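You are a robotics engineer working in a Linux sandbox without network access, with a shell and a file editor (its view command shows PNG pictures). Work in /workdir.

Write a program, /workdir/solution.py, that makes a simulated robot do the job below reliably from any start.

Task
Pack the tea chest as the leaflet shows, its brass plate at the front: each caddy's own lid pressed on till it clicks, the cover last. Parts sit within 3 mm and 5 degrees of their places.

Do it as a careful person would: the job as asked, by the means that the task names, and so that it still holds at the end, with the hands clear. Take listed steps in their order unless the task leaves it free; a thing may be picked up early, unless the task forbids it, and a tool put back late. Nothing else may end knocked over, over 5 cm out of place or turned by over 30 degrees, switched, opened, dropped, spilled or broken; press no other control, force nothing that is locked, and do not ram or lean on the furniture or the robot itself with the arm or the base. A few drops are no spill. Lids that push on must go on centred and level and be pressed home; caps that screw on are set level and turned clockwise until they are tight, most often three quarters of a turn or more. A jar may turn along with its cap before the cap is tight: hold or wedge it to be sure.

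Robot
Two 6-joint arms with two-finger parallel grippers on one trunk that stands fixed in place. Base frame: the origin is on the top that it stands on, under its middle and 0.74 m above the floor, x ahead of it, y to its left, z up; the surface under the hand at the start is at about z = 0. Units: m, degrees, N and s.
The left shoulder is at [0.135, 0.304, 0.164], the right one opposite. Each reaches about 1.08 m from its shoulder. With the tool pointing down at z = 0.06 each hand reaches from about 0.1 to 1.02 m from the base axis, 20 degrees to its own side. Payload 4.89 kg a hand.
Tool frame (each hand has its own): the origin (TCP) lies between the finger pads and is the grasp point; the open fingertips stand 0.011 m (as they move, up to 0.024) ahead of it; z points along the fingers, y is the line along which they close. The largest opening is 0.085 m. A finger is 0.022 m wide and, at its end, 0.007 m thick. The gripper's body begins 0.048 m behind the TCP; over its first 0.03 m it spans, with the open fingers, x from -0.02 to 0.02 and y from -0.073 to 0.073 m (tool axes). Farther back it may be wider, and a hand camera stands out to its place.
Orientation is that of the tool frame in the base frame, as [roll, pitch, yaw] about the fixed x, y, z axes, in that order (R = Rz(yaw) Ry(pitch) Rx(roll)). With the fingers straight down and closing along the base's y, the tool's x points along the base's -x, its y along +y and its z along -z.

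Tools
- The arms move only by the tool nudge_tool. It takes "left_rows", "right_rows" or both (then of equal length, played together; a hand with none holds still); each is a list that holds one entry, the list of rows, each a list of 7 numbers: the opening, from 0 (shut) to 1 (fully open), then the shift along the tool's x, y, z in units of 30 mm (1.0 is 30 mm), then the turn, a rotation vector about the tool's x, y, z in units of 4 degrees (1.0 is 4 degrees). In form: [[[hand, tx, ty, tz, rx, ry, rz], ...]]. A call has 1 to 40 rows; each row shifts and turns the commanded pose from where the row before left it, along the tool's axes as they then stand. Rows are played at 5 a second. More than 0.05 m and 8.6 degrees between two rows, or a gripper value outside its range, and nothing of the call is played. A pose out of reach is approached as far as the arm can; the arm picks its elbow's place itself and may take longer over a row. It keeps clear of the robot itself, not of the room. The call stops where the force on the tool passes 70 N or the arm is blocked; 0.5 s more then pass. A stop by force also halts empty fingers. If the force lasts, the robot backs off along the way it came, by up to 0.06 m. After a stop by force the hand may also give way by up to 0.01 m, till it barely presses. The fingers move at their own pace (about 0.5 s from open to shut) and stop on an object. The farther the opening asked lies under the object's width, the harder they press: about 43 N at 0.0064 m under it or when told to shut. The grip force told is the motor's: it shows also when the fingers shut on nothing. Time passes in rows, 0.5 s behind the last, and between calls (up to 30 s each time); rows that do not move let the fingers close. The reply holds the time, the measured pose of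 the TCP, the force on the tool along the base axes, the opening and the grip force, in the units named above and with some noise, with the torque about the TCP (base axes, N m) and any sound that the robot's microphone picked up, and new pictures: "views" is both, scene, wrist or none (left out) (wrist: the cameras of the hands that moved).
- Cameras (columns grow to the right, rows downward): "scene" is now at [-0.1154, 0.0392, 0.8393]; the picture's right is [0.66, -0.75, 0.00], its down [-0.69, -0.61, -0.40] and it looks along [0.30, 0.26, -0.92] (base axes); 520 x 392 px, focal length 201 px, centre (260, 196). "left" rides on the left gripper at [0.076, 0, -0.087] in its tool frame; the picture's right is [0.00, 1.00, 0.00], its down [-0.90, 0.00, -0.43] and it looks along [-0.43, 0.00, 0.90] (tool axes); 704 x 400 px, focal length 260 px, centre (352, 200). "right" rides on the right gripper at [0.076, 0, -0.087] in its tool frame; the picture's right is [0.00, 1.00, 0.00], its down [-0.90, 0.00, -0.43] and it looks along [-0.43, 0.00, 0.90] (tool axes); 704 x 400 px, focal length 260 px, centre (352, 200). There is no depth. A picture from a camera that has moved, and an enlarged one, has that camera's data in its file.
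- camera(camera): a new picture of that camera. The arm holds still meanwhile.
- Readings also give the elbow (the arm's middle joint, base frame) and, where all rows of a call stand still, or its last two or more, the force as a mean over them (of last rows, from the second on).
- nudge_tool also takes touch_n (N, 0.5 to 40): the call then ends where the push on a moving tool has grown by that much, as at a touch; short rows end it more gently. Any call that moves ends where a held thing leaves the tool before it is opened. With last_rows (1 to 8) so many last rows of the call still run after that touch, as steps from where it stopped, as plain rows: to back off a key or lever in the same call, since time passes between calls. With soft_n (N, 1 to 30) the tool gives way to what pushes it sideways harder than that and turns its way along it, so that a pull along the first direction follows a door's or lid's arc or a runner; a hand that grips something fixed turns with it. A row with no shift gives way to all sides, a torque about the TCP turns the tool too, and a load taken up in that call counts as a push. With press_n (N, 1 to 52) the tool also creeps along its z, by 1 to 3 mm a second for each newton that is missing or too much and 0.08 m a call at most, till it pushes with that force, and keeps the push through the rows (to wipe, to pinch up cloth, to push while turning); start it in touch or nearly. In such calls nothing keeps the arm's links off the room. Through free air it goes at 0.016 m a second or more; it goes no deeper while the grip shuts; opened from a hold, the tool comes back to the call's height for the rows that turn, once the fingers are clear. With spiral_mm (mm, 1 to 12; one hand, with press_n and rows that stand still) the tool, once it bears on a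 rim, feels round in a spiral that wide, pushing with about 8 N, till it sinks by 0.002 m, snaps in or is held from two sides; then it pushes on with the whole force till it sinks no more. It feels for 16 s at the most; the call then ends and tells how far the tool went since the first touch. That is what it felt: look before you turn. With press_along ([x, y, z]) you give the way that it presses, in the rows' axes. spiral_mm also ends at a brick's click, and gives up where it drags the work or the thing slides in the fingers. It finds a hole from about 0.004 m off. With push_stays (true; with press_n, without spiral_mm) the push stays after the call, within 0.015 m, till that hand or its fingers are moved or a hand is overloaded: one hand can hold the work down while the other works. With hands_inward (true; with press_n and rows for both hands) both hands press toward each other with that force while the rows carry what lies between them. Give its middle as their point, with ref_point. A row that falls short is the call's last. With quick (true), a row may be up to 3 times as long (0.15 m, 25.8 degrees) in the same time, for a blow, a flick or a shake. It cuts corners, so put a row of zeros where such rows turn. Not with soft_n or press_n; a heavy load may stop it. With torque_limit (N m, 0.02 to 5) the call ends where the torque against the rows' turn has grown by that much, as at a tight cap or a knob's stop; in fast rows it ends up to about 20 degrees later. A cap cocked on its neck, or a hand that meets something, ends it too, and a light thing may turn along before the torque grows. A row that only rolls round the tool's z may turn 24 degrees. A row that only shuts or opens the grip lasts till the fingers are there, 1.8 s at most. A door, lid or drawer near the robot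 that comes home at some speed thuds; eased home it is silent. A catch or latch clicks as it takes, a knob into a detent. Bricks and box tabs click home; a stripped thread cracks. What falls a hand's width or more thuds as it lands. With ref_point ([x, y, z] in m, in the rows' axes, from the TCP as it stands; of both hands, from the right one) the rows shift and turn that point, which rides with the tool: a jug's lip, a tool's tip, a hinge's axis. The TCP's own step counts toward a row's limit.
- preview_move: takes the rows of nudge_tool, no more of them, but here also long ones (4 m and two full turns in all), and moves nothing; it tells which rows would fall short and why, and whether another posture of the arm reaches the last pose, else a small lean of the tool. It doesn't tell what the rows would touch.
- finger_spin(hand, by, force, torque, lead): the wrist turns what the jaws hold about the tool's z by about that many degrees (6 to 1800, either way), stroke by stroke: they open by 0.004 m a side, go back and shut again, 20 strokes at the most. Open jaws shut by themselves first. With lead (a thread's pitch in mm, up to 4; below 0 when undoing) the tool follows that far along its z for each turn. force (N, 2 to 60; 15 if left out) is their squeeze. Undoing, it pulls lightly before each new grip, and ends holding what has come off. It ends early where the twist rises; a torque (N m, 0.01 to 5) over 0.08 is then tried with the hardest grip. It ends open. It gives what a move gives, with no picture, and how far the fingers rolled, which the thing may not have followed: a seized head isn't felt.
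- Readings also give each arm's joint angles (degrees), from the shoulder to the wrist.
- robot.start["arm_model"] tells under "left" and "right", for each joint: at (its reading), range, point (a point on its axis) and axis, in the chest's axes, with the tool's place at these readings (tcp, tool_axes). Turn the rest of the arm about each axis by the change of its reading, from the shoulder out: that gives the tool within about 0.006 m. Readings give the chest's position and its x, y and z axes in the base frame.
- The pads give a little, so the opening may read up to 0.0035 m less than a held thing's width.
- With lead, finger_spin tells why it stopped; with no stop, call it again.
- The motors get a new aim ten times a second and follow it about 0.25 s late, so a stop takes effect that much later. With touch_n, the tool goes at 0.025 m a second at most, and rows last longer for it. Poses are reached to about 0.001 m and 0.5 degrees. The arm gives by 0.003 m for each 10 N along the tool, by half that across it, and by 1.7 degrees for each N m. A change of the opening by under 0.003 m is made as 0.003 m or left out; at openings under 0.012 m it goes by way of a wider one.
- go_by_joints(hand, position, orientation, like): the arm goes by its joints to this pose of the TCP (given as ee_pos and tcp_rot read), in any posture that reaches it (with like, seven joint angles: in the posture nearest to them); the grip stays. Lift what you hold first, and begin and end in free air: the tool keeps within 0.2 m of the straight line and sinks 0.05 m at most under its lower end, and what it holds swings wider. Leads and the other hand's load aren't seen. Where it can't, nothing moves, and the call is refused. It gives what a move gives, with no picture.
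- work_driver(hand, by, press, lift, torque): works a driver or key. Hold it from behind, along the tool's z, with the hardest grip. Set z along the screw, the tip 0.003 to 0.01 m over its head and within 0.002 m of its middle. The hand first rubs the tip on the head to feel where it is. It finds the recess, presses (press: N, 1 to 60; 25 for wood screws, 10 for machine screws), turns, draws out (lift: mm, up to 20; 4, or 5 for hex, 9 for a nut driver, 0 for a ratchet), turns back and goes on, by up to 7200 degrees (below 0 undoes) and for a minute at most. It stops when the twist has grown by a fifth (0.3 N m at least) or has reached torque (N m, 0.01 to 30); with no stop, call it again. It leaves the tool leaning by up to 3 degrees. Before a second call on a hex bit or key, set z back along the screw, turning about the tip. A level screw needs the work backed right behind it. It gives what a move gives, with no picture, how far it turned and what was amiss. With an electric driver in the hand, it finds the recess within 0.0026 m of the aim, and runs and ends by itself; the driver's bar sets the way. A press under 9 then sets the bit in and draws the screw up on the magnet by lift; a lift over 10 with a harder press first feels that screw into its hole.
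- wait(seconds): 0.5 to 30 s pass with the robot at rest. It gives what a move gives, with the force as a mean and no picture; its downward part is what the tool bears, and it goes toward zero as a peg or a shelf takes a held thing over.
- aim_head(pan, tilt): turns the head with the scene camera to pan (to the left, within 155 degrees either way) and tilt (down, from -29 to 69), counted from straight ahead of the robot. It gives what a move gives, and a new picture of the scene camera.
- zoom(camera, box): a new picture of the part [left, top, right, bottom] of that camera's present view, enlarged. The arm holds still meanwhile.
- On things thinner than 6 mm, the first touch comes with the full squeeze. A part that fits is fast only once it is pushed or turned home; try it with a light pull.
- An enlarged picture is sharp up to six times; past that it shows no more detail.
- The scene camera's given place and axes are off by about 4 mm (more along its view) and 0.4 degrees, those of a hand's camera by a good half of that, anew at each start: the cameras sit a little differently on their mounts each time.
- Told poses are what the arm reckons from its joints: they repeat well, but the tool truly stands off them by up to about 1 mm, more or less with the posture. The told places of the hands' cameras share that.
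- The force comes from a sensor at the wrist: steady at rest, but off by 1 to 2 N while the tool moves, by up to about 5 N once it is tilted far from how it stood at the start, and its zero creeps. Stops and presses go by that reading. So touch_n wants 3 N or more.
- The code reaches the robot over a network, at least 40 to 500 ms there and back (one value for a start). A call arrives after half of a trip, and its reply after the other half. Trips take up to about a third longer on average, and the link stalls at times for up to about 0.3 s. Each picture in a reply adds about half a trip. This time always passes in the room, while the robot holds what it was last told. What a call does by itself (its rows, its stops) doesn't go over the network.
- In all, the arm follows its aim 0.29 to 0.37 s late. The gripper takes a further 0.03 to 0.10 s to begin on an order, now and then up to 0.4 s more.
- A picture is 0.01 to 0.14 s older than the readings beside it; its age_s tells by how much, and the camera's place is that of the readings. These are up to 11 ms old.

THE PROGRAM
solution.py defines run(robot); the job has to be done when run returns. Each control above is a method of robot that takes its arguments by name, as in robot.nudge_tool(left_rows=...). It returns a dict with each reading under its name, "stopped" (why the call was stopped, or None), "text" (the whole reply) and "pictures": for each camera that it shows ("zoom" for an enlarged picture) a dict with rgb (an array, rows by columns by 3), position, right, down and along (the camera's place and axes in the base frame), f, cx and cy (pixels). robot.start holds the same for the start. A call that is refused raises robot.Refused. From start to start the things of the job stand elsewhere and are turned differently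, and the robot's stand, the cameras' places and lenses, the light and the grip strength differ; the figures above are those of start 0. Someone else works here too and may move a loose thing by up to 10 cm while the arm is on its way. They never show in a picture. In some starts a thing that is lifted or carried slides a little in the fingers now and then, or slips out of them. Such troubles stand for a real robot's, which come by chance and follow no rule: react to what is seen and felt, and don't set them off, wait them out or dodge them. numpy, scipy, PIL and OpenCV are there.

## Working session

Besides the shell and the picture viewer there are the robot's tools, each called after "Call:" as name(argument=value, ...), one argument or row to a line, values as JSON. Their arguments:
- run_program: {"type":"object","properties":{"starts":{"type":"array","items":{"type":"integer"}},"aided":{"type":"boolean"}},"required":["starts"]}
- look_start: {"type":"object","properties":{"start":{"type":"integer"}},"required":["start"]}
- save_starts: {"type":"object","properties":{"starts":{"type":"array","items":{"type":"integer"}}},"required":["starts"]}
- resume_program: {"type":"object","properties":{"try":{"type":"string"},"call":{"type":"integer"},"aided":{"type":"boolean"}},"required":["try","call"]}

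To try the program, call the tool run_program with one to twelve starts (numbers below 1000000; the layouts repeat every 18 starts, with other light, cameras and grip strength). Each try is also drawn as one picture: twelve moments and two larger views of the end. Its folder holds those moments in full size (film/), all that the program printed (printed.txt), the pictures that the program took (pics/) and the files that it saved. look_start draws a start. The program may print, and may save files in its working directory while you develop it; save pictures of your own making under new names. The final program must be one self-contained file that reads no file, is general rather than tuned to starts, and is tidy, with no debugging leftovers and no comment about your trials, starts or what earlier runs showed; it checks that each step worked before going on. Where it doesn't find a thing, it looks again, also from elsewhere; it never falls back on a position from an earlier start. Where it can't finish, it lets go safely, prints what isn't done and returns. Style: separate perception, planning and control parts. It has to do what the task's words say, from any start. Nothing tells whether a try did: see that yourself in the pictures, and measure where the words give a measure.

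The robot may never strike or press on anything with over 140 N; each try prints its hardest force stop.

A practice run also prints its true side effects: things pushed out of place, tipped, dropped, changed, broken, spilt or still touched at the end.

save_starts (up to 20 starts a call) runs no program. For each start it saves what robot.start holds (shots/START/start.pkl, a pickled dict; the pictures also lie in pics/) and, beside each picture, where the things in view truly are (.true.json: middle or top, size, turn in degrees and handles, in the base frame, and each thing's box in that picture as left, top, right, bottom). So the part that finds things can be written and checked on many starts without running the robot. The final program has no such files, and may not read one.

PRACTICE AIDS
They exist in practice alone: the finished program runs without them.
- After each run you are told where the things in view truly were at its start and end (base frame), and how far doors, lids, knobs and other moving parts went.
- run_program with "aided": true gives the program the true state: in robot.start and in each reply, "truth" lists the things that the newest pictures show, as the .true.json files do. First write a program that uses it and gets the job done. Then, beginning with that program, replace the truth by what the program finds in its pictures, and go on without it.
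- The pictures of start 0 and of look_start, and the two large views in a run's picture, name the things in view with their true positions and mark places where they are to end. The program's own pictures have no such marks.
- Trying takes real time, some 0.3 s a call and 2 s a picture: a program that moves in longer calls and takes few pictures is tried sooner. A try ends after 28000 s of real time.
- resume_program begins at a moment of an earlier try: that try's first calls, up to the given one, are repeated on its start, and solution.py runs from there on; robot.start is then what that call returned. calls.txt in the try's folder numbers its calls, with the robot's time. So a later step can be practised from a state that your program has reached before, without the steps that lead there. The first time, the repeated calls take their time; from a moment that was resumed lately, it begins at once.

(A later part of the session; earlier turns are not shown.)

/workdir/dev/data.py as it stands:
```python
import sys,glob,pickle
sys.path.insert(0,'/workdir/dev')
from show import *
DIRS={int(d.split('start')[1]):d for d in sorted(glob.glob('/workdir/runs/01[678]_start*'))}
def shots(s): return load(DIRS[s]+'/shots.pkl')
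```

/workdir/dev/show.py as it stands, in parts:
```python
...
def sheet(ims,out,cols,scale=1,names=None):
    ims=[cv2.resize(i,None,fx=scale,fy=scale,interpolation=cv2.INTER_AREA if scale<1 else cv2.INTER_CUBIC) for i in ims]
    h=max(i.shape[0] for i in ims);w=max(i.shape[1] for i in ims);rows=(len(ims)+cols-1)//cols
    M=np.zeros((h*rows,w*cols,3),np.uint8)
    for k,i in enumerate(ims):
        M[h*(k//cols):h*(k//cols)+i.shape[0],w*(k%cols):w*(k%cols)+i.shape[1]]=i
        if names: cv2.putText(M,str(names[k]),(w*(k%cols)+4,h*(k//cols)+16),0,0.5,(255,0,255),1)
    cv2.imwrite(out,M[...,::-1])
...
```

```bash
cd /workdir; cat runs/020_start4/log.txt | cut -c1-190 | head -150
```

```text
[0 0s] search 
[4 7s]  picture#0 left (199.1,200.4,359.6 y0.0 t0.1) f428
[7 11s]  picture#1 left (340.5,200.8,359.4 y0.0 t0.1) f428
[11 20s]  picture#2 right (200.5,-199.4,360.2 y-0.2 t0.2) f428
[14 25s]  picture#3 right (340.4,-200.1,359.8 y-0.2 t0.1) f428
[17 30s]  picture#4 right (270.5,-12.7,155.6 y-0.2 t0.1) f575
[20 34s]  picture#5 right (279.1,2.7,155.6 y-60.0 t0.0) f363
[23 39s]  picture#6 right (279.7,-27.6,155.9 y60.2 t0.2) f363
[23 39s]   fit#6 mount_error_from chest 0.81 (289.6,-15.8,-0.2 y-0.2 t0.0) moved[ 1.2 -3.4 -0.2] 
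[23 39s]   fit#6 mount_error_from chest 0.92 (288.6,-15.9,0.4 y-0.2 t0.0) moved[ 0.2 -3.5  0.4] 
[23 39s]   fit#6 mount_error_from chest 0.89 (289.3,-15.1,-0.2 y-0.2 t0.0) moved[ 0.9 -2.7 -0.2] 
[26 43s]  picture#7 right (204.6,-12.3,152.2 y-0.0 t0.1) f620
[30 53s]  picture#8 left (269.3,-12.0,154.6 y-0.0 t0.3) f576
[33 57s]  picture#9 left (279.3,2.2,154.5 y-60.0 t0.3) f361
[36 62s]  picture#10 left (279.6,-26.9,154.6 y59.9 t0.1) f361
[36 62s]   fit#10 mount_error_from chest 0.86 (288.4,-13.9,0.8 y0.0 t0.0) moved[-0.  -1.5  0.8] 
[36 62s]   fit#10 mount_error_from chest 0.91 (289.8,-14.5,1.2 y0.1 t0.0) moved[ 1.4 -2.2  1.2] 
[36 62s]   fit#10 mount_error_from chest 0.90 (286.9,-15.0,1.0 y0.0 t0.0) moved[-1.5 -2.6  1. ] 
[39 67s]  picture#11 left (231.7,222.6,156.9 y0.1 t0.1) f620
[39 67s] examine long divider
[42 70s]  picture#12 left (270.4,220.8,159.8 y0.1 t0.0) f620
[42 70s]   fit#12 refit long divider 0.72 (288.0,219.7,4.0 y-0.1 t0.0) moved[ 0.1 -0.1  0. ] err[ 1.  -0.3 -0. ] dyaw -0.1 tilt 0 long
[42 70s] plan long divider 
[43 70s]   -> left pick (288.0,219.7,44.9 y89.9 t0.0) drop (288.5,-15.6,48.9 y90.0 t0.0) w 0.004
[43 70s] pick left long divider 
[45 75s]  picture#13 left (288.3,219.7,105.6 y89.8 t0.1) f363
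[45 75s]   fit#13 refit long divider 0.85 (288.0,219.8,3.8 y0.0 t0.0) moved[-0.1  0.1 -0.2] err[ 1.  -0.2 -0.2] dyaw 0.0 tilt 0 long
[47 80s]       at (287.6,219.7,45.0 y89.8 t0.1) aim [288.  219.8  44.9] F [ 0.4  0.2 -0.6] M [-1.  6.  1.] 6
[49 83s]   gap 0.004
[52 86s]  picture#14 left (288.4,19.3,141.3 y89.8 t0.1) f260
[52 86s]   fit#14 fit_held long divider 0.85 (288.8,19.5,100.0 y-0.2 t0.2) moved[ 0.4  0.1 -0.1] err[ 0.8 -0.5  0. ] dyaw -0.2 tilt 0 long
[52 86s]   fit#14 refit chest 0.81 (288.5,-15.8,-0.3 y-0.1 t0.0) moved[-0.  -0.2 -0.3] 
[54 90s]       at (288.6,-15.5,88.4 y89.8 t0.4) aim [288.1 -15.9  88. ] F [-0.1 -0.7 -0.3] M [11. -5.  2.]
[55 92s]       at (288.6,-15.5,82.3 y89.8 t0.4) aim [288.1 -15.9  81.7] F [-0.3 -0.6  0.2] M [11. -3.  3.]
[56 93s]       at (288.8,-15.6,81.0 y89.8 t0.4) aim [288.1 -15.9  80. ] F [-0.8 -0.2  0.4] M [  2. -12.   2.]
[57 95s]       at (288.8,-15.7,79.6 y89.8 t0.7) aim [288.1 -15.9  76.2] F [-1.   4.8  7.1] M [-7.  1. -1.]
[58 96s]       at (287.9,-14.8,76.2 y89.8 t0.5) aim [288.1 -14.8  76.2] F [0.5 0.4 0.5] M [-9.  6.  2.]
[59 98s]       at (288.1,-14.6,75.4 y89.8 t0.4) aim [288.1 -14.8  74.5] F [ 0.4 -0.1  0.2] M [1. 2. 2.]
[60 100s]       at (288.0,-14.8,51.3 y89.8 t0.4) aim [288.1 -14.8  51. ] F [ 0.2 -0.8 -0.4] M [19.  2.  1.] 7
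[61 102s]       at (288.0,-15.1,49.7 y89.8 t0.3) aim [288.1 -14.8  49. ] F [-0.  -1.2  1.4] M [31.  3.  1.]
[62 104s]       at (288.0,-15.2,49.2 y89.9 t0.2) aim [288.1 -14.8  47.5] F [-0.3 -1.8  4.1] M [49.  2.  2.]
[63 105s] release left long divider 
[65 108s] check_seated long divider
[68 111s]  picture#15 left (273.2,-24.5,155.1 y30.1 t0.1) f397
[68 111s]   fit#15 refit chest 0.83 (288.7,-15.8,-0.0 y-0.0 t0.0) moved[ 0.2 -0.   0.2] 
[68 111s]   fit#15 refit long divider 0.67 (289.8,-15.2,6.1 y-0.1 t0.0) moved[ 1.3  0.6 -1.6] err[ 2.8 -0.2 -1.9] dyaw -0.1 tilt 0 long
[68 111s] examine first short divider
[71 115s]  picture#16 left (230.6,219.2,160.3 y-0.2 t0.2) f620
[71 115s]   fit#16 refit short divider 0.90 (248.2,219.8,4.0 y-0.1 t0.0) moved[0.2 0.  0. ] err[ 1.2 -0.2 -0. ] dyaw -0.1 tilt 0 short
[71 115s] plan first short divider 
[72 115s]   -> left pick (248.2,197.8,44.9 y89.9 t0.0) drop (266.7,13.2,48.9 y-0.0 t0.0) w 0.004
[72 115s] pick left first short divider 
[74 120s]  picture#17 left (247.5,198.3,104.9 y89.9 t0.1) f529
[74 120s]   fit#17 refit short divider 0.95 (247.8,219.8,3.9 y0.1 t0.0) moved[-0.4 -0.  -0.1] err[ 0.8 -0.2 -0.1] dyaw 0.1 tilt 0 short
[76 126s]       at (248.2,198.0,44.8 y89.9 t0.1) aim [247.9 197.8  44.9] F [ 0.2 -0.4  0.4] M [6. 1. 1.] 6
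[78 129s]   gap 0.004
[81 133s]  picture#18 left (301.4,13.0,141.6 y-0.3 t0.1) f295
[81 133s]   fit#18 fit_held short divider 0.86 (323.6,11.8,99.6 y-90.3 t0.2) moved[ 0.4 -1.  -1.2] err[ 0.7 -1.1 -1.4] dyaw -0.3 tilt 0 short
[81 133s]   fit#18 refit chest 0.91 (288.2,-15.6,-0.1 y-0.1 t0.0) moved[-0.5  0.3 -0. ] 
[83 137s]       at (266.1,14.5,98.7 y-0.3 t0.1) aim [265.9  14.5  98.9] F [ 0.  -0.  -0.2] M [ 2. -6.  1.]
[84 138s]       at (266.0,14.7,92.5 y-0.3 t0.1) aim [265.9  14.5  92.6] F [ 0.3 -0.3  0.4] M [4. 2. 0.]
[85 140s]       at (266.0,14.6,90.6 y-0.3 t0.1) aim [265.9  14.5  90.9] F [-0.1 -0.1 -0.2] M [1. 4. 0.]
[86 142s]       at (266.3,14.5,82.5 y-0.3 t0.1) aim [265.9  14.5  82.6] F [-0.1 -0.3  0.4] M [13.  0.  1.]
[87 143s]       at (266.1,14.4,80.8 y-0.3 t0.2) aim [265.9  14.5  80.9] F [-0.3  0.2  0.3] M [ 2. -8.  1.]
[88 145s]       at (265.9,14.3,79.4 y-0.2 t0.7) aim [265.9  14.5  77.1] F [-3.1  0.4  5.5] M [  4. -33.   3.]
[89 147s]       at (264.7,14.6,77.3 y-0.2 t0.1) aim [264.8  14.5  77.1] F [-0.3  0.1  1.3] M [3. 5. 1.]
[90 148s]       at (264.8,14.4,75.3 y-0.3 t0.1) aim [264.8  14.5  75.4] F [ 0.4 -0.2 -0.1] M [7. 6. 0.]
[91 150s]       at (264.6,14.3,71.1 y-0.3 t0.1) aim [264.8  14.5  70.6] F [ 0.1 -0.1  0.1] M [6. 4. 1.]
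[92 152s]       at (264.9,14.4,69.1 y-0.3 t0.1) aim [264.8  14.5  68.9] F [-0.4 -0.  -0.2] M [-2. -9.  1.]
[93 154s]       at (264.8,14.3,52.0 y-0.2 t0.1) aim [264.8  14.5  51.9] F [-0.6 -0.2 -0.3] M [ 7. -9.  1.] 7
[94 156s]       at (264.9,14.4,50.0 y-0.2 t0.1) aim [264.8  14.5  49.9] F [ 0.1 -0.5 -0.3] M [14. -2.  1.]
[95 157s]       at (265.0,14.3,49.2 y-0.3 t0.1) aim [264.8  14.5  48.4] F [ 0.  -0.6  0.5] M [15.  6.  2.]
[96 159s]       at (265.2,14.3,49.1 y-0.2 t0.1) aim [264.8  14.5  46.9] F [-0.1  0.2  5.1] M [17. 20.  2.]
[97 160s] release left first short divider 
[99 163s] check_seated first short divider
[102 166s]  picture#19 left (273.3,-24.5,155.0 y30.1 t0.1) f396
[102 166s]   fit#19 refit chest 0.84 (288.8,-15.6,-0.3 y-0.0 t0.0) moved[ 0.6 -0.1 -0.2] 
[102 166s]   fit#19 refit short divider 0.77 (288.6,13.7,7.4 y-90.1 t0.0) moved[ 0.3  0.2 -0.6] err[ 1.6 -0.3 -0.6] dyaw -0.1 tilt 0 short
[102 166s] examine second short divider
[105 169s]  picture#20 left (192.7,210.9,159.2 y30.1 t0.1) f620
[105 169s]   fit#20 refit short divider 0.87 (208.3,219.8,4.0 y-0.1 t0.0) moved[ 0.2 -0.2  0. ] err[ 1.3 -0.2 -0. ] dyaw -0.1 tilt 0 short
[105 169s] plan second short divider 
[106 169s]   -> left pick (208.2,197.8,44.9 y89.9 t0.0) drop (266.8,-44.6,48.6 y-0.0 t0.0) w 0.004
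[106 169s] pick left second short divider 
[108 174s]  picture#21 left (208.6,198.0,105.7 y89.8 t0.0) f531
[108 174s]   fit#21 refit short divider 0.96 (208.0,219.6,3.8 y0.0 t0.0) moved[-0.2 -0.1 -0.2] err[ 1.  -0.4 -0.2] dyaw 0.0 tilt 0 short
[110 179s]       at (208.8,197.8,45.6 y89.8 t0.0) aim [208.1 197.6  44.9] F [-0.5 -0.4  0.2] M [ 9. -8.  0.] 6
[112 183s]   gap 0.004
[115 187s]  picture#22 left (301.5,-44.6,141.5 y-0.1 t0.2) f297
[115 187s]   fit#22 fit_held short divider 0.86 (324.1,-45.9,99.9 y-90.1 t0.9) moved[ 0.6 -1.3  0. ] err[ 0.8 -0.9 -0.1] dyaw -0.1 tilt 0 short
[115 187s]   fit#22 refit chest 0.89 (288.4,-15.7,0.1 y-0.0 t0.0) moved[-0.4 -0.1  0.4] 
[117 191s]       at (266.1,-43.3,100.1 y-0.1 t0.9) aim [266.4 -43.4  99.1] F [ 0.  -0.1 -0.5] M [-2. -3. -1.]
[118 192s]       at (266.4,-43.6,93.7 y-0.1 t0.9) aim [266.4 -43.4  92.8] F [ 0.   0.3 -0.3] M [-4. -1.  2.]
[119 194s]       at (266.4,-43.5,91.7 y-0.1 t0.9) aim [266.4 -43.4  91.1] F [ 0.4  0.7 -0.2] M [-12.   4.   2.]
[120 196s]       at (266.4,-43.7,83.2 y-0.1 t0.9) aim [266.4 -43.4  82.8] F [-0.   0.2  0.1] M [ 3. -2.  0.]
[121 197s]       at (266.4,-43.5,82.3 y-0.1 t0.9) aim [266.4 -43.4  81.1] F [0.4 0.7 0.4] M [-13.   4.   1.]
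[122 199s]       at (266.4,-43.6,77.8 y-0.1 t0.9) aim [266.4 -43.4  77.3] F [-1.9  0.7  4.5] M [4. 9. 0.]
[123 201s]       at (265.9,-43.6,77.8 y-0.1 t0.8) aim [265.3 -43.4  77.3] F [ 0.6  0.2 -0.3] M [-2. 11. -1.]
[124 202s]       at (265.7,-43.5,76.1 y-0.1 t0.8) aim [265.3 -43.4  75.6] F [0.3 0.1 0.2] M [4. 5. 0.]
[125 204s]       at (265.9,-43.6,72.0 y-0.1 t0.9) aim [265.3 -43.4  70.8] F [-0.1  0.6 -0.5] M [-4. -4.  0.]
[126 206s]       at (265.9,-43.4,69.7 y-0.1 t0.9) aim [265.3 -43.4  69.1] F [-0.3  0.1  0.5] M [ 1. -2.  1.]
[127 208s]       at (265.9,-43.7,53.1 y-0.1 t0.8) aim [265.3 -43.4  52.1] F [-0.2 -0.2  0.1] M [ 4. -5.  1.] 7
[128 209s]       at (265.9,-43.8,50.9 y-0.1 t0.9) aim [265.3 -43.4  50.1] F [ 0.  -0.1 -0.5] M [0. 3. 1.]
[129 211s]       at (265.8,-43.7,49.2 y-0.1 t0.8) aim [265.3 -43.4  48.6] F [ 0.1 -0.5 -0.4] M [7. 2. 1.]
[130 213s]       at (265.9,-43.9,49.1 y-0.1 t0.8) aim [265.3 -43.4  47.1] F [-0.2 -0.5  2.5] M [  9. -10.  -1.]
[131 214s]       at (265.9,-44.0,49.1 y-0.1 t0.9) aim [265.3 -43.4  46.1] F [-0.7 -0.   5.7] M [ 8. -5.  2.]
[132 216s] release left second short divider 
[134 218s] check_seated second short divider
[137 221s]  picture#23 left (273.2,-24.5,155.8 y30.1 t0.1) f397
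[137 221s]   fit#23 refit chest 0.83 (288.7,-15.8,-0.0 y-0.0 t0.0) moved[ 0.3 -0.1 -0.1] 
[137 221s]   fit#23 refit short divider 0.91 (290.0,-44.7,6.6 y-90.0 t0.0) moved[ 1.6  0.  -1.5] err[ 3.  -0.7 -1.4] dyaw -0.0 tilt 0 short
[137 221s] examine green caddy
[141 231s]  picture#24 right (271.5,-242.3,164.3 y-0.2 t0.2) f620
[141 231s]   fit#24 refit caddy 0.94 (287.0,-241.3,0.0 y-0.0 t0.0) moved[-1.4  1.4  0. ] err[ 2.  -1.3  0.3] dyaw -4.0 tilt 0 green
[141 231s] read_label  green caddy
[141 231s]   label True err[ 2.  -1.3  0.3] dyaw 0.7 tilt 0 green
[141 231s] plan green caddy 
[142 231s]   -> right pick (287.0,-241.3,73.8 y-25.3 t0.0) drop (317.7,42.2,81.7 y-30.0 t0.0) w 0.043
[142 231s] pick right green caddy 
[144 235s]  picture#25 right (287.2,-242.0,105.2 y-25.1 t0.1) f620
[144 235s]   fit#25 refit caddy 0.94 (287.2,-241.4,-0.2 y4.7 t0.0) moved[ 0.1 -0.1 -0.2] err[ 2.2 -1.4  0.1] dyaw 0.7 tilt 0 green
[146 239s]       at (287.3,-241.9,74.1 y-25.1 t0.1) aim [ 287.2 -241.4   73.8] F [ 0.2 -0.4  0.9] M [ 6.  3. -4.] 6
[148 243s]   gap 0.0425
[151 247s]  picture#26 right (347.8,24.6,172.7 y-29.9 t0.1) f323
[151 247s]   fit#26 fit_held caddy 0.88 (347.8,24.4,97.9 y0.1 t0.1) moved[ 0.3 -0.3 -0.4] err[ 1.8 -0.6  0.2] dyaw 0.1 tilt 0 green
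[151 247s]   fit#26 refit chest 0.73 (289.0,-15.2,-0.0 y-0.2 t0.0) moved[0.3 0.6 0. ] 
[153 251s]       at (318.5,42.3,131.5 y-30.4 t0.1) aim [318.1  43.  131.8] F [ 0.2  0.3 -0.3] M [ 2.  0. -2.]
[154 252s]       at (318.7,42.6,125.3 y-30.4 t0.1) aim [318.1  43.  125.5] F [ 0.1 -0.1 -0.1] M [ 5. -1. -1.]
[155 254s]       at (318.6,42.5,123.2 y-30.4 t0.1) aim [318.1  43.  123.8] F [-0.1 -0.1 -0.2] M [-1.  0. -2.]
[156 257s]       at (318.5,42.4,84.6 y-30.4 t0.1) aim [318.1  43.   84.8] F [ 0.2  0.  -0.1] M [-4.  7. -2.] 7
[157 258s]       at (318.5,42.5,82.5 y-30.4 t0.1) aim [318.1  43.   82.8] F [ 0.  -0.  -0.2] M [ 4.  2. -2.]
[158 260s]       at (318.5,42.5,82.2 y-30.4 t0.1) aim [318.1  43.   81.3] F [-0.3 -0.4  2.4] M [ 4.  1. -3.]
[159 262s]       at (318.5,42.5,82.2 y-30.4 t0.1) aim [318.1  43.   79.8] F [-0.6 -0.9  5.9] M [ 1.  3. -3.]
[160 263s] release right green caddy 
[162 266s] check_seated green caddy
[165 270s]  picture#27 right (273.6,-24.1,155.1 y30.0 t0.2) f396
[165 270s]   fit#27 refit chest 0.78 (289.2,-15.5,-0.1 y-0.2 t0.0) moved[ 0.2 -0.3 -0.1] 
[165 270s]   fit#27 refit caddy 0.84 (318.6,43.0,8.0 y-0.2 t0.0) moved[ 0.4  0.3 -0. ] err[2.6 0.  0.2] dyaw 0.8 tilt 0 green
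[165 270s] examine red caddy
[171 288s]  picture#28 left (133.1,-276.0,164.6 y-60.1 t0.3) f620
[171 288s]   fit#28 refit caddy 0.96 (142.4,-291.3,0.0 y-0.0 t0.0) moved[-0.5  0.9  0. ] err[ 1.4 -1.3  0.3] dyaw 11.0 tilt 0 red
[171 288s] read_label  red caddy
[171 288s]   label True err[ 1.4 -1.3  0.3] dyaw 2.3 tilt 0 red
[171 288s] plan red caddy 
[172 288s]   -> left pick (142.4,-291.3,73.8 y-68.7 t0.0) drop (318.2,-15.6,81.6 y-60.2 t0.0) w 0.043
[172 288s] pick left red caddy 
[174 291s]  picture#29 left (142.4,-291.2,105.1 y-68.9 t0.2) f620
[174 291s]   fit#29 refit caddy 0.97 (142.3,-291.8,-0.1 y-8.7 t0.0) moved[-0.2 -0.4 -0.1] err[ 1.3 -1.8  0.2] dyaw 2.3 tilt 0 red
[176 295s]       at (142.1,-291.9,73.2 y-68.9 t0.2) aim [ 142.3 -291.8   73.8] F [ 0.1 -0.2  0.4] M [ 4. -1.  0.] 6
[178 299s]   gap 0.0425
```

```bash
cd /workdir; cat dev/core.py dev/show.py; nproc; free -g; ls start0/pics
```

```text
import sys,glob,time;sys.path.insert(0,'/workdir/dev')
for f in sorted(glob.glob('/workdir/src/[0-4]*.py')): exec(compile(open(f).read(),f,'exec'))
from data import DIRS,shots,load,sheet
import pickle
np.set_printoptions(precision=2,suppress=True,linewidth=170)
def mkview(q,err=None): return View(q,hand_at(q['tcp'],q['gap']),np.zeros(6) if err is None else err)
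def truth(s,q=None):
    T=pickle.load(open(DIRS[s]+'/truth.pkl','rb')) if s!=17 else {}
    ts=list(T.values()) if T else [t for q2 in shots(s) for t in q2['truth']]
    D={t['name']+(str(t['centre'][0]) if 'short' in t['name'] else ''):t for t in ts}
    if q: D.update({t['name']+(str(t['centre'][0]) if 'short' in t['name'] else ''):t for t in q['truth']})
    W={}
    for n,t in D.items():
        k={'long':LONG,'short':SHORT}.get(n.split()[0]) or (CADDY if 'tea caddy' in n else LID if 'caddy lid' in n else COVER if 'cover' in n else None)
        if k: W[n]=Thing(k,upright(*t['centre'][:2],t['foot_top_z'][0],t['yaw']+90));W[n].colour=n.split()[0]
    x,y=W['long divider'].place[:2]
    W['chest']=Thing(CHEST,upright(x,y-0.235));W['rack']=Thing(RACK,upright(x-0.04,y))
    return W
def overlay(v,things,k=2,others=()):
    im=cv2.resize(v.image.clip(0,255).astype('u1'),None,fx=k,fy=k,interpolation=cv2.INTER_CUBIC)
    for t in things:
        o=Outline(v,t,[x for x in (*things,*others) if x is not t],0.001)
        if len(o.points)==0: continue
        off,w=o.nearest_edges()
        for p,ww,d in zip(o.pixels,w,off): cv2.circle(im,tuple(np.rint(((p+.5)*k-.5)*8).astype(int)),8,(0,255,0) if ww>.5 and abs(d)<1.2 else (255,0,255),-1,cv2.LINE_AA,3)
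    return im
def calib(S,W,side):
    vs=[mkview(q) for q in S if q['name'].startswith(side[0].upper()+'chest')]
    if len(vs)<2: return np.zeros(6),None
    return mount_error_from(vs,W['chest'],[t for n,t in W.items() if n!='chest'])
import pickle,sys,numpy as np,cv2
def sheet(ims,out,cols,scale=1,names=None):
    ims=[cv2.resize(i,None,fx=scale,fy=scale,interpolation=cv2.INTER_AREA if scale<1 else cv2.INTER_CUBIC) for i in ims]
    h=max(i.shape[0] for i in ims);w=max(i.shape[1] for i in ims);rows=(len(ims)+cols-1)//cols
    M=np.zeros((h*rows,w*cols,3),np.uint8)
    for k,i in enumerate(ims):
        M[h*(k//cols):h*(k//cols)+i.shape[0],w*(k%cols):w*(k%cols)+i.shape[1]]=i
        if names: cv2.putText(M,str(names[k]),(w*(k%cols)+4,h*(k//cols)+16),0,0.5,(255,0,255),1)
    cv2.imwrite(out,M[...,::-1])
def load(f):
    S=pickle.load(open(f,'rb'))
    for q in S:
        if q['rgb'].ndim<3: q['rgb']=cv2.imdecode(q['rgb'],1)
    return S
if __name__=='__main__':
    S=load(sys.argv[1])
    if len(sys.argv)==2: print([(i,s['name']) for i,s in enumerate(S)]);sys.exit()
    idx=[int(a) for a in sys.argv[4:]]
    sheet([S[i]['rgb'] for i in idx],'/workdir/pics/a.png',int(sys.argv[2]),float(sys.argv[3]),[f"{i} {S[i]['name']}" for i in idx])
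2
               total        used        free      shared  buff/cache   available
Mem:               3           0           3           0           0           3
Swap:              0           0           0
000_left.json
000_left.png
000_right.json
000_right.png
000_scene.json
000_scene.png
```

```bash
cd /workdir; cat runs/020_start4/log.txt | cut -c1-170 | sed -n '/examine green lid/,/examine yellow lid/p'; cat runs/020_start4/log.txt | cut -c1-200 | sed -n '/examine cover/,$p'; echo; cut -c1-170 runs/020_start7/log.txt | sed -n '/examine first short/,$p'
```

```text
[299 476s] examine green lid
[302 480s]  picture#48 left (441.3,-310.1,142.5 y0.1 t0.0) f620
[302 480s]   fit#48 refit lid 0.95 (458.4,-308.4,0.0 y-0.0 t0.0) moved[-0.5  1.6  0. ] err[ 2.4 -0.4 -0.7] dyaw -1.0 tilt 0 green
[302 480s] plan green lid 
[303 480s]   -> left pick (458.4,-308.4,23.7 y-0.0 t0.0) drop (318.0,43.0,81.6 y45.0 t0.0) w 0.048
[303 480s] pick left green lid 
[305 484s]  picture#49 left (458.7,-308.7,105.6 y0.1 t0.0) f620
[305 484s]   fit#49 refit lid 0.96 (458.7,-308.4,-1.7 y-0.0 t0.0) moved[ 0.3  0.  -1.7] err[ 2.7 -0.4 -2.5] dyaw -1.0 tilt 0 green
[307 490s]       at (458.7,-308.8,24.1 y0.1 t0.0) aim [ 458.7 -308.4   23.7] F [-0.7  0.4 -0.4] M [ -4. -10.  -3.] 6
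[309 494s]   gap 0.048
[312 497s]  picture#50 left (342.5,67.3,123.6 y45.1 t0.4) f459
[312 497s]   fit#50 fit_held lid 0.89 (342.7,65.9,98.2 y45.1 t0.9) moved[ 0.1 -1.3  0.8] err[ 1.8 -0.  -0.6] dyaw -0.9 tilt 0 green
[312 497s]   fit#50 refit caddy 0.91 (317.8,42.6,8.4 y-0.0 t0.0) moved[-0.3 -0.3  0.5] err[ 1.8 -0.4  0.6] dyaw 1.0 tilt 0 green
[314 501s]       at (317.4,43.8,98.8 y45.0 t0.9) aim [317.4  43.7  98.8] F [-0.1 -0.2 -0.8] M [ 5. -8. -1.]
[315 503s]       at (317.6,43.7,92.3 y45.0 t0.9) aim [317.4  43.7  92.5] F [-0.3  0.  -0.5] M [-4. -6. -2.]
[316 504s]       at (317.5,43.9,90.4 y45.0 t0.9) aim [317.4  43.7  90.8] F [-0.2 -0.1 -0.5] M [ 5. -5.  0.]
[317 506s]       at (317.6,43.9,85.3 y45.0 t0.9) aim [317.4  43.7  85.8] F [ 0.2 -0.6  0. ] M [15.  0.  1.] 7
[318 508s]       at (317.6,43.8,83.9 y45.0 t0.8) aim [317.4  43.7  83.8] F [ 0.1 -0.4  1.8] M [5. 5. 0.]
[319 509s]       at (317.7,43.7,83.7 y45.0 t0.8) aim [317.4  43.7  82.3] F [-0.2 -0.   5.4] M [ 4. 10.  0.]
[320 510s] release left green lid 
[325 518s]    stopped stopped in row 1 (left hand): the force on the tool changed by as much as was asked; the commanded pose now lies on the row's line, as far along as 
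[325 518s]       at (317.9,42.5,98.6 y45.0 t0.8) aim [317.5  42.3  95.2] F [-0.4  0.4  1.3] M [-2. -5. -2.] 4
[326 520s]       at (318.3,42.0,97.9 y45.0 t0.7) aim [317.9  42.5  98.6] F [-1.6  1.8 13.3] M [-2.  3. -1.] 15 [0.01396218033914527, -1.222980050563649e-16, 0.99990252400
[327 522s]    stopped None heard snap
[327 522s]       at (318.6,42.1,96.8 y45.0 t0.7) aim [318.3  42.   97.9] F [-2.5  1.7 22. ] M [10.  9.  0.] 25 [0.01396218033914527, -1.222980050563649e-16, 0.99990252400
[329 525s] check_seated green lid
[332 527s]  picture#51 left (272.2,-24.2,145.3 y29.9 t0.1) f387
[332 527s]   fit#51 refit chest 0.85 (288.8,-16.1,-0.2 y-0.0 t0.0) moved[ 0.  -0.5 -0. ] 
[332 527s]   fit#51 refit lid 0.90 (319.9,42.5,56.0 y45.0 t0.0) moved[ 2.1 -0.1 -2.4] err[ 2.9  0.5 -2.7] dyaw -1.0 tilt 0 green
[332 527s] examine red lid
[335 530s]  picture#52 left (350.3,-167.7,134.5 y0.1 t0.3) f620
[335 530s]   fit#52 refit lid 0.96 (368.5,-166.2,0.0 y-0.0 t0.0) moved[-0.4  1.3  0. ] err[ 2.5 -0.2 -0.7] dyaw 1.0 tilt 0 red
[335 530s] plan red lid 
[336 530s]   -> left pick (368.5,-166.2,23.7 y-45.0 t0.0) drop (317.7,-15.1,82.1 y44.9 t0.0) w 0.048
[336 530s] pick left red lid 
[338 535s]  picture#53 left (368.5,-166.3,99.3 y-44.9 t0.3) f620
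[338 535s]   fit#53 refit lid 0.89 (368.4,-166.4,-1.4 y-0.0 t0.0) moved[-0.1 -0.2 -1.4] err[ 2.4 -0.4 -2.2] dyaw 1.0 tilt 0 red
[340 541s]       at (368.4,-166.5,20.5 y-44.9 t0.2) aim [ 368.4 -166.4   23.7] F [0.4 0.5 0.1] M [-6.  6.  0.] 6
[342 544s]   gap 0.0473
[345 548s]  picture#54 left (342.2,9.6,120.9 y44.7 t0.4) f453
[345 548s]   fit#54 fit_held lid 0.83 (342.2,8.0,97.4 y89.7 t2.5) moved[-0.1 -1.7 -0.1] err[ 1.9 -0.2 -1.4] dyaw 1.7 tilt 0 red
[345 548s]   fit#54 refit caddy 0.91 (317.6,-14.9,9.0 y-0.1 t0.0) moved[-0.1  0.3  0.7] err[ 1.6 -0.9  1.2] dyaw 1.9 tilt 0 red
[347 552s]       at (318.1,-12.0,95.4 y44.7 t2.0) aim [318.3 -12.5  97.4] F [-0.2  0.1 -0.1] M [-4. -5.  0.]
[348 554s]       at (318.6,-12.0,89.1 y44.7 t2.0) aim [318.3 -12.5  91.1] F [-0.2  0.1  0.4] M [ 3. -8. -1.]
[349 556s]       at (318.5,-12.1,87.7 y44.7 t2.0) aim [318.3 -12.5  89.4] F [-0.5  0.2  0.5] M [ -3. -10.   1.]
[350 558s]       at (318.5,-11.9,82.5 y44.7 t2.0) aim [318.3 -12.5  84.4] F [-0.5  0.1 -1.2] M [-3. -5.  0.] 7
[351 559s]       at (318.6,-12.1,81.3 y44.7 t1.9) aim [318.3 -12.5  82.4] F [-0.7  0.2  1.7] M [ 4. -7. -1.]
[352 561s]       at (318.8,-12.3,81.2 y44.7 t1.9) aim [318.3 -12.5  80.9] F [-0.8  0.3  3.8] M [  6. -12.  -1.]
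[353 562s] release left red lid 
[358 569s]    stopped stopped in row 1 (left hand): the force on the tool changed by as much as was asked; the commanded pose now lies on the row's line, as far along as 
[358 569s]       at (318.7,-14.2,98.8 y44.7 t2.1) aim [318.2 -14.3  95.7] F [-0.8 -0.1  2.4] M [  2. -17.  -1.] 4
[359 572s]    stopped None heard snap
[359 572s]       at (318.9,-15.0,97.3 y44.7 t1.9) aim [318.7 -14.2  98.8] F [-0.8  0.9 12.4] M [ 20. -14.   0.] 15 [-0.036643708706556276, -0.0017441561925094964, 0.99932
[361 574s] check_seated red lid
[364 576s]  picture#55 left (272.4,-24.0,148.8 y30.3 t0.2) f389
[364 576s]   fit#55 refit chest 0.86 (288.9,-15.8,-0.1 y-0.1 t0.0) moved[0.1 0.3 0.1] 
[364 576s]   fit#55 refit lid 0.88 (318.6,-14.8,57.1 y89.9 t0.0) moved[ 1.   0.  -1.9] err[ 2.6  0.2 -1.6] dyaw 0.9 tilt 0 red
[364 576s] examine yellow lid
[492 766s] examine cover
[495 770s]  picture#72 left (384.2,224.9,164.6 y0.1 t0.2) f534
[495 770s]   fit#72 refit cover 0.22 (406.8,223.8,0.0 y-1.8 t0.0) moved[ 4.2 -0.4  0. ] err[-18.2 -89.2  -0.8] dyaw 0.2 tilt 0 chest
[498 774s]  picture#73 left (394.0,239.6,166.5 y-60.2 t0.2) f355
[498 774s]   fit#73 refit cover 0.26 (408.6,223.9,0.0 y-0.5 t0.0) moved[ 6.  -0.3  0. ] err[-16.4 -89.1  -0.8] dyaw 1.5 tilt 0 chest
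[498 774s] search  
[501 777s]  picture#74 left (401.4,223.4,356.7 y0.0 t0.4) f428
[501 777s] SETBACK examine the cover was not where it had been
[501 777s] examine cover
[504 781s]  picture#75 left (407.5,313.2,169.0 y-0.1 t0.2) f551
[504 781s]   fit#75 refit cover 0.91 (425.3,313.5,0.0 y-1.6 t0.0) moved[-0.   0.1  0. ] err[ 0.3  0.5 -0.8] dyaw 0.4 tilt 0 chest
[504 781s] plan cover 
[505 781s]   -> left pick (425.3,313.5,80.7 y-1.6 t0.0) drop (288.9,-16.0,114.6 y-0.0 t0.0) w 0.022
[505 781s] pick left cover 
[507 784s]  picture#76 left (424.8,313.5,109.5 y-1.4 t0.1) f447
[507 784s]   fit#76 refit cover 0.91 (425.3,313.4,-0.1 y-1.5 t0.0) moved[-0.  -0.1 -0.1] err[ 0.3  0.4 -0.8] dyaw 0.5 tilt 0 chest
[509 788s]       at (425.4,313.7,79.6 y-1.4 t0.1) aim [425.3 313.4  80.7] F [-0.5  0.6  0.6] M [-5. -8.  0.] 6
[511 791s]   gap 0.022
[514 794s]  picture#77 left (324.4,-16.0,179.9 y-0.3 t0.2) f324
[514 794s]   fit#77 fit_held cover 0.84 (325.1,-17.0,100.1 y-0.4 t0.1) moved[ 0.4 -1.  -0.3] err[ 1.  -1.  -0.7] dyaw -0.4 tilt 0 chest
[514 794s]   fit#77 refit chest 0.86 (288.6,-15.8,-0.1 y0.0 t0.0) moved[-0.3  0.2  0. ] 
[516 798s]       at (288.5,-15.2,125.6 y0.2 t0.1) aim [288.1 -14.8 126.7] F [ 0.1  0.1 -2.1] M [-5. -2.  0.]
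[517 800s]       at (288.5,-15.1,119.6 y0.2 t0.1) aim [288.1 -14.8 120.4] F [-0.9  0.5 -1.7] M [ -7. -15.  -1.]
[518 801s]       at (288.5,-15.2,117.7 y0.2 t0.1) aim [288.1 -14.8 118.7] F [-0.3  0.1 -0.8] M [  1. -11.  -2.]
[519 803s]       at (288.5,-15.0,114.6 y0.2 t0.1) aim [288.1 -14.8 115.7] F [-0.9  0.3 -1.1] M [ -4. -16.  -1.] 7
[520 805s]       at (288.5,-15.0,113.5 y0.2 t0.0) aim [288.1 -14.8 113.7] F [-0.7  0.2  1.2] M [-12. -16.  -3.]
[521 806s] release left cover 
[523 809s] check_seated cover
[526 811s]  picture#78 left (273.7,-24.7,154.0 y30.2 t0.1) f395
[526 811s]   fit#78 refit chest 0.70 (289.0,-16.1,-0.4 y0.0 t0.0) moved[ 0.4 -0.3 -0.3] 
[526 811s]   fit#78 refit cover 0.83 (288.7,-16.2,33.8 y0.0 t0.0) moved[ 0.1 -0.4 -0.1] err[ 1.7 -1.2 -0.9] dyaw 0.0 tilt 0 chest
[526 811s] {'nudge_tool': [84, 217, 322], 'preview_move': [79, 43, 0], 'zoom': [79, 59, 0], 'nudge_tool/short': [284, 587, 489]}
[526 811s] END ['long divider', 'first short divider', 'second short divider', 'green caddy', 'red caddy', 'yellow caddy', 'blue caddy', 'white caddy', 'black caddy', 'green lid', 'red lid', 'yellow l

[70 93s] examine first short divider
[73 95s]  picture#16 left (228.7,669.9,162.3 y-0.1 t0.1) f620
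[73 95s]   fit#16 refit short divider 0.75 (246.4,670.6,4.0 y-0.2 t0.0) moved[0.  0.2 0. ] err[-0.6  0.6  0. ] dyaw -0.2 tilt 0 short
[73 95s] plan first short divider 
[74 95s]   -> left pick (246.5,704.6,44.9 y89.8 t0.0) drop (319.9,464.6,48.6 y-0.2 t0.0) w 0.004
[74 95s] pick left first short divider 
[76 99s]  picture#17 left (246.7,704.4,106.6 y89.6 t0.2) f455
[76 99s]   fit#17 refit short divider 0.90 (246.3,671.7,10.5 y0.0 t0.0) moved[-0.1  1.1  6.5] err[-0.7  1.7  6.5] dyaw 0.0 tilt 0 short
[78 103s]       at (246.2,705.6,45.9 y90.1 t0.2) aim [246.3 705.7  44.9] F [ 0.2 -0.1  0.3] M [1. 2. 1.] 6
[80 106s]   gap 0.004
[83 109s]  picture#18 left (355.0,464.5,142.4 y-0.5 t0.2) f288
[83 109s]   fit#18 fit_held short divider 0.88 (320.9,465.4,103.6 y-90.5 t3.2) moved[-1.2  0.7 -3.5] err[0.7 0.4 2.5] dyaw 0.5 tilt 0 short
[83 109s]   fit#18 refit chest 0.86 (286.1,436.0,-0.1 y-0.2 t0.0) moved[0.3 0.3 0.2] 
[85 112s]       at (322.3,464.1,95.1 y-0.0 t3.2) aim [322.5 464.2  93.7] F [ 0.3  0.  -0.1] M [3. 0. 2.]
[86 113s]       at (322.4,464.2,88.8 y-0.0 t3.2) aim [322.5 464.2  87.4] F [ 0.2  0.  -0.1] M [0. 0. 0.]
[87 114s]       at (322.2,464.2,86.6 y-0.0 t3.2) aim [322.5 464.2  85.7] F [ 0.1 -0.3  0. ] M [ 6. -2.  0.]
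[88 116s]       at (322.4,464.3,78.5 y-0.0 t3.2) aim [322.5 464.2  77.4] F [ 0.1 -0.3  0.2] M [ 5. -7. -1.]
[89 117s]       at (322.9,464.5,77.5 y-0.0 t3.6) aim [322.5 464.2  75.7] F [ 1.8 -0.6  3.6] M [ 3. 17.  2.]
[90 118s]       at (322.9,464.6,77.4 y-0.0 t3.6) aim [323.6 464.2  75.7] F [ 0.4 -0.9  3.8] M [ 3. 21.  2.]
[91 119s]       at (322.9,464.3,77.5 y-0.0 t3.5) aim [322.5 463.1  75.7] F [2.4 0.3 3.5] M [ 6. 19.  0.]
[92 121s]       at (323.6,463.8,76.7 y-0.0 t3.3) aim [323.6 463.1  75.7] F [ 0.4 -0.1  1.4] M [ 3.  5. -2.]
[93 122s]       at (324.2,463.9,74.3 y-0.0 t3.8) aim [323.6 463.1  71.9] F [ 2.6 -0.8  4.7] M [ 4. 26.  3.]
[94 123s]       at (324.9,463.5,72.5 y-0.0 t3.2) aim [324.7 463.1  71.9] F [-0.2  0.   0.3] M [ 2. -1.  1.]
[95 124s]       at (324.6,463.4,71.5 y-0.0 t3.2) aim [324.7 463.1  70.2] F [ 0.1 -0.  -0.1] M [-1.  1.  2.]
[96 126s]       at (324.7,463.6,66.3 y-0.0 t3.2) aim [324.7 463.1  65.4] F [ 0.   0.2 -0.1] M [ 0. -6.  0.]
[97 127s]       at (324.6,463.3,65.1 y-0.0 t3.2) aim [324.7 463.1  63.7] F [-0.7  0.   0.5] M [-2. -7.  1.]
[98 128s]    stopped stopped in row 1 (left hand): the force on the tool changed by as much as was asked; the commanded pose now lies on the row's line, as far along as t
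[98 128s]       at (324.5,463.3,63.4 y-0.0 t3.2) aim [324.7 463.1  46.7] F [ 0.  -0.1  0.9] M [ 3. -3. -1.] 7
[99 129s]       at (324.6,463.5,63.2 y-0.3 t3.2) aim [324.7 463.1  60.4] F [-3.1 -1.3  9.4] M [  4. -16.  14.]
[99 129s] {'nudge_tool': [22, 54, 79], 'preview_move': [19, 6, 0], 'zoom': [19, 10, 0], 'nudge_tool/short': [39, 71, 50]}
[99 129s] END ['long divider'] real 151 cpu 10
```

```bash
cd /workdir; cat dev/data.py; cat > dev/t.py <<'E'
from core import *
ims=[];nm=[]
for s in DIRS:
    S=shots(s)
    q=[q for q in S if q['name'].startswith('survey')]
    print(s,[x['name'] for x in q])
    ims.append(q[min(2,len(q)-1)]['rgb']);nm.append(f"{s} {q[min(2,len(q)-1)]['name']}")
sheet(ims,'/workdir/pics/a.png',3,0.62,nm)
E
cd dev; python3 t.py
```

```text
import sys,glob,pickle
sys.path.insert(0,'/workdir/dev')
from show import *
DIRS={int(d.split('start')[1]):d for d in sorted(glob.glob('/workdir/runs/01[678]_start*'))}
def shots(s): return load(DIRS[s]+'/shots.pkl')
0 ['survey0.2,-0.2', 'survey0.34,-0.2', 'survey0.2,0.62', 'survey0.34,0.62', 'survey0.2,0.2', 'survey0.34,0.2']
3 ['survey0.2,-0.2', 'survey0.34,-0.2', 'survey0.2,0.62', 'survey0.34,0.62', 'survey0.2,0.2', 'survey0.34,0.2']
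1 ['survey0.2,-0.2', 'survey0.34,-0.2', 'survey0.2,0.62', 'survey0.34,0.62', 'survey0.2,0.2', 'survey0.34,0.2']
17 ['survey0.2,-0.2', 'survey0.34,-0.2', 'survey0.2,0.62', 'survey0.34,0.62', 'survey0.2,0.2', 'survey0.34,0.2']
9 ['survey0.2,-0.2', 'survey0.34,-0.2', 'survey0.2,0.62', 'survey0.34,0.62', 'survey0.2,0.2', 'survey0.34,0.2']
10 ['survey0.2,-0.2', 'survey0.34,-0.2', 'survey0.2,0.62', 'survey0.34,0.62', 'survey0.2,0.2', 'survey0.34,0.2']
11 ['survey0.2,-0.2', 'survey0.34,-0.2', 'survey0.2,0.62', 'survey0.34,0.62', 'survey0.2,0.2', 'survey0.34,0.2']
2 ['survey0.2,-0.2', 'survey0.34,-0.2', 'survey0.2,0.62', 'survey0.34,0.62', 'survey0.2,0.2', 'survey0.34,0.2']
5 ['survey0.2,-0.2', 'survey0.34,-0.2', 'survey0.2,0.62', 'survey0.34,0.62', 'survey0.2,0.2', 'survey0.34,0.2']
6 ['survey0.2,-0.2', 'survey0.34,-0.2', 'survey0.2,0.62', 'survey0.34,0.62', 'survey0.2,0.2', 'survey0.34,0.2']
7 ['survey0.2,-0.2', 'survey0.34,-0.2', 'survey0.2,0.62', 'survey0.34,0.62', 'survey0.2,0.2', 'survey0.34,0.2']
8 ['survey0.2,-0.2', 'survey0.34,-0.2', 'survey0.2,0.62', 'survey0.34,0.62', 'survey0.2,0.2', 'survey0.34,0.2']
```

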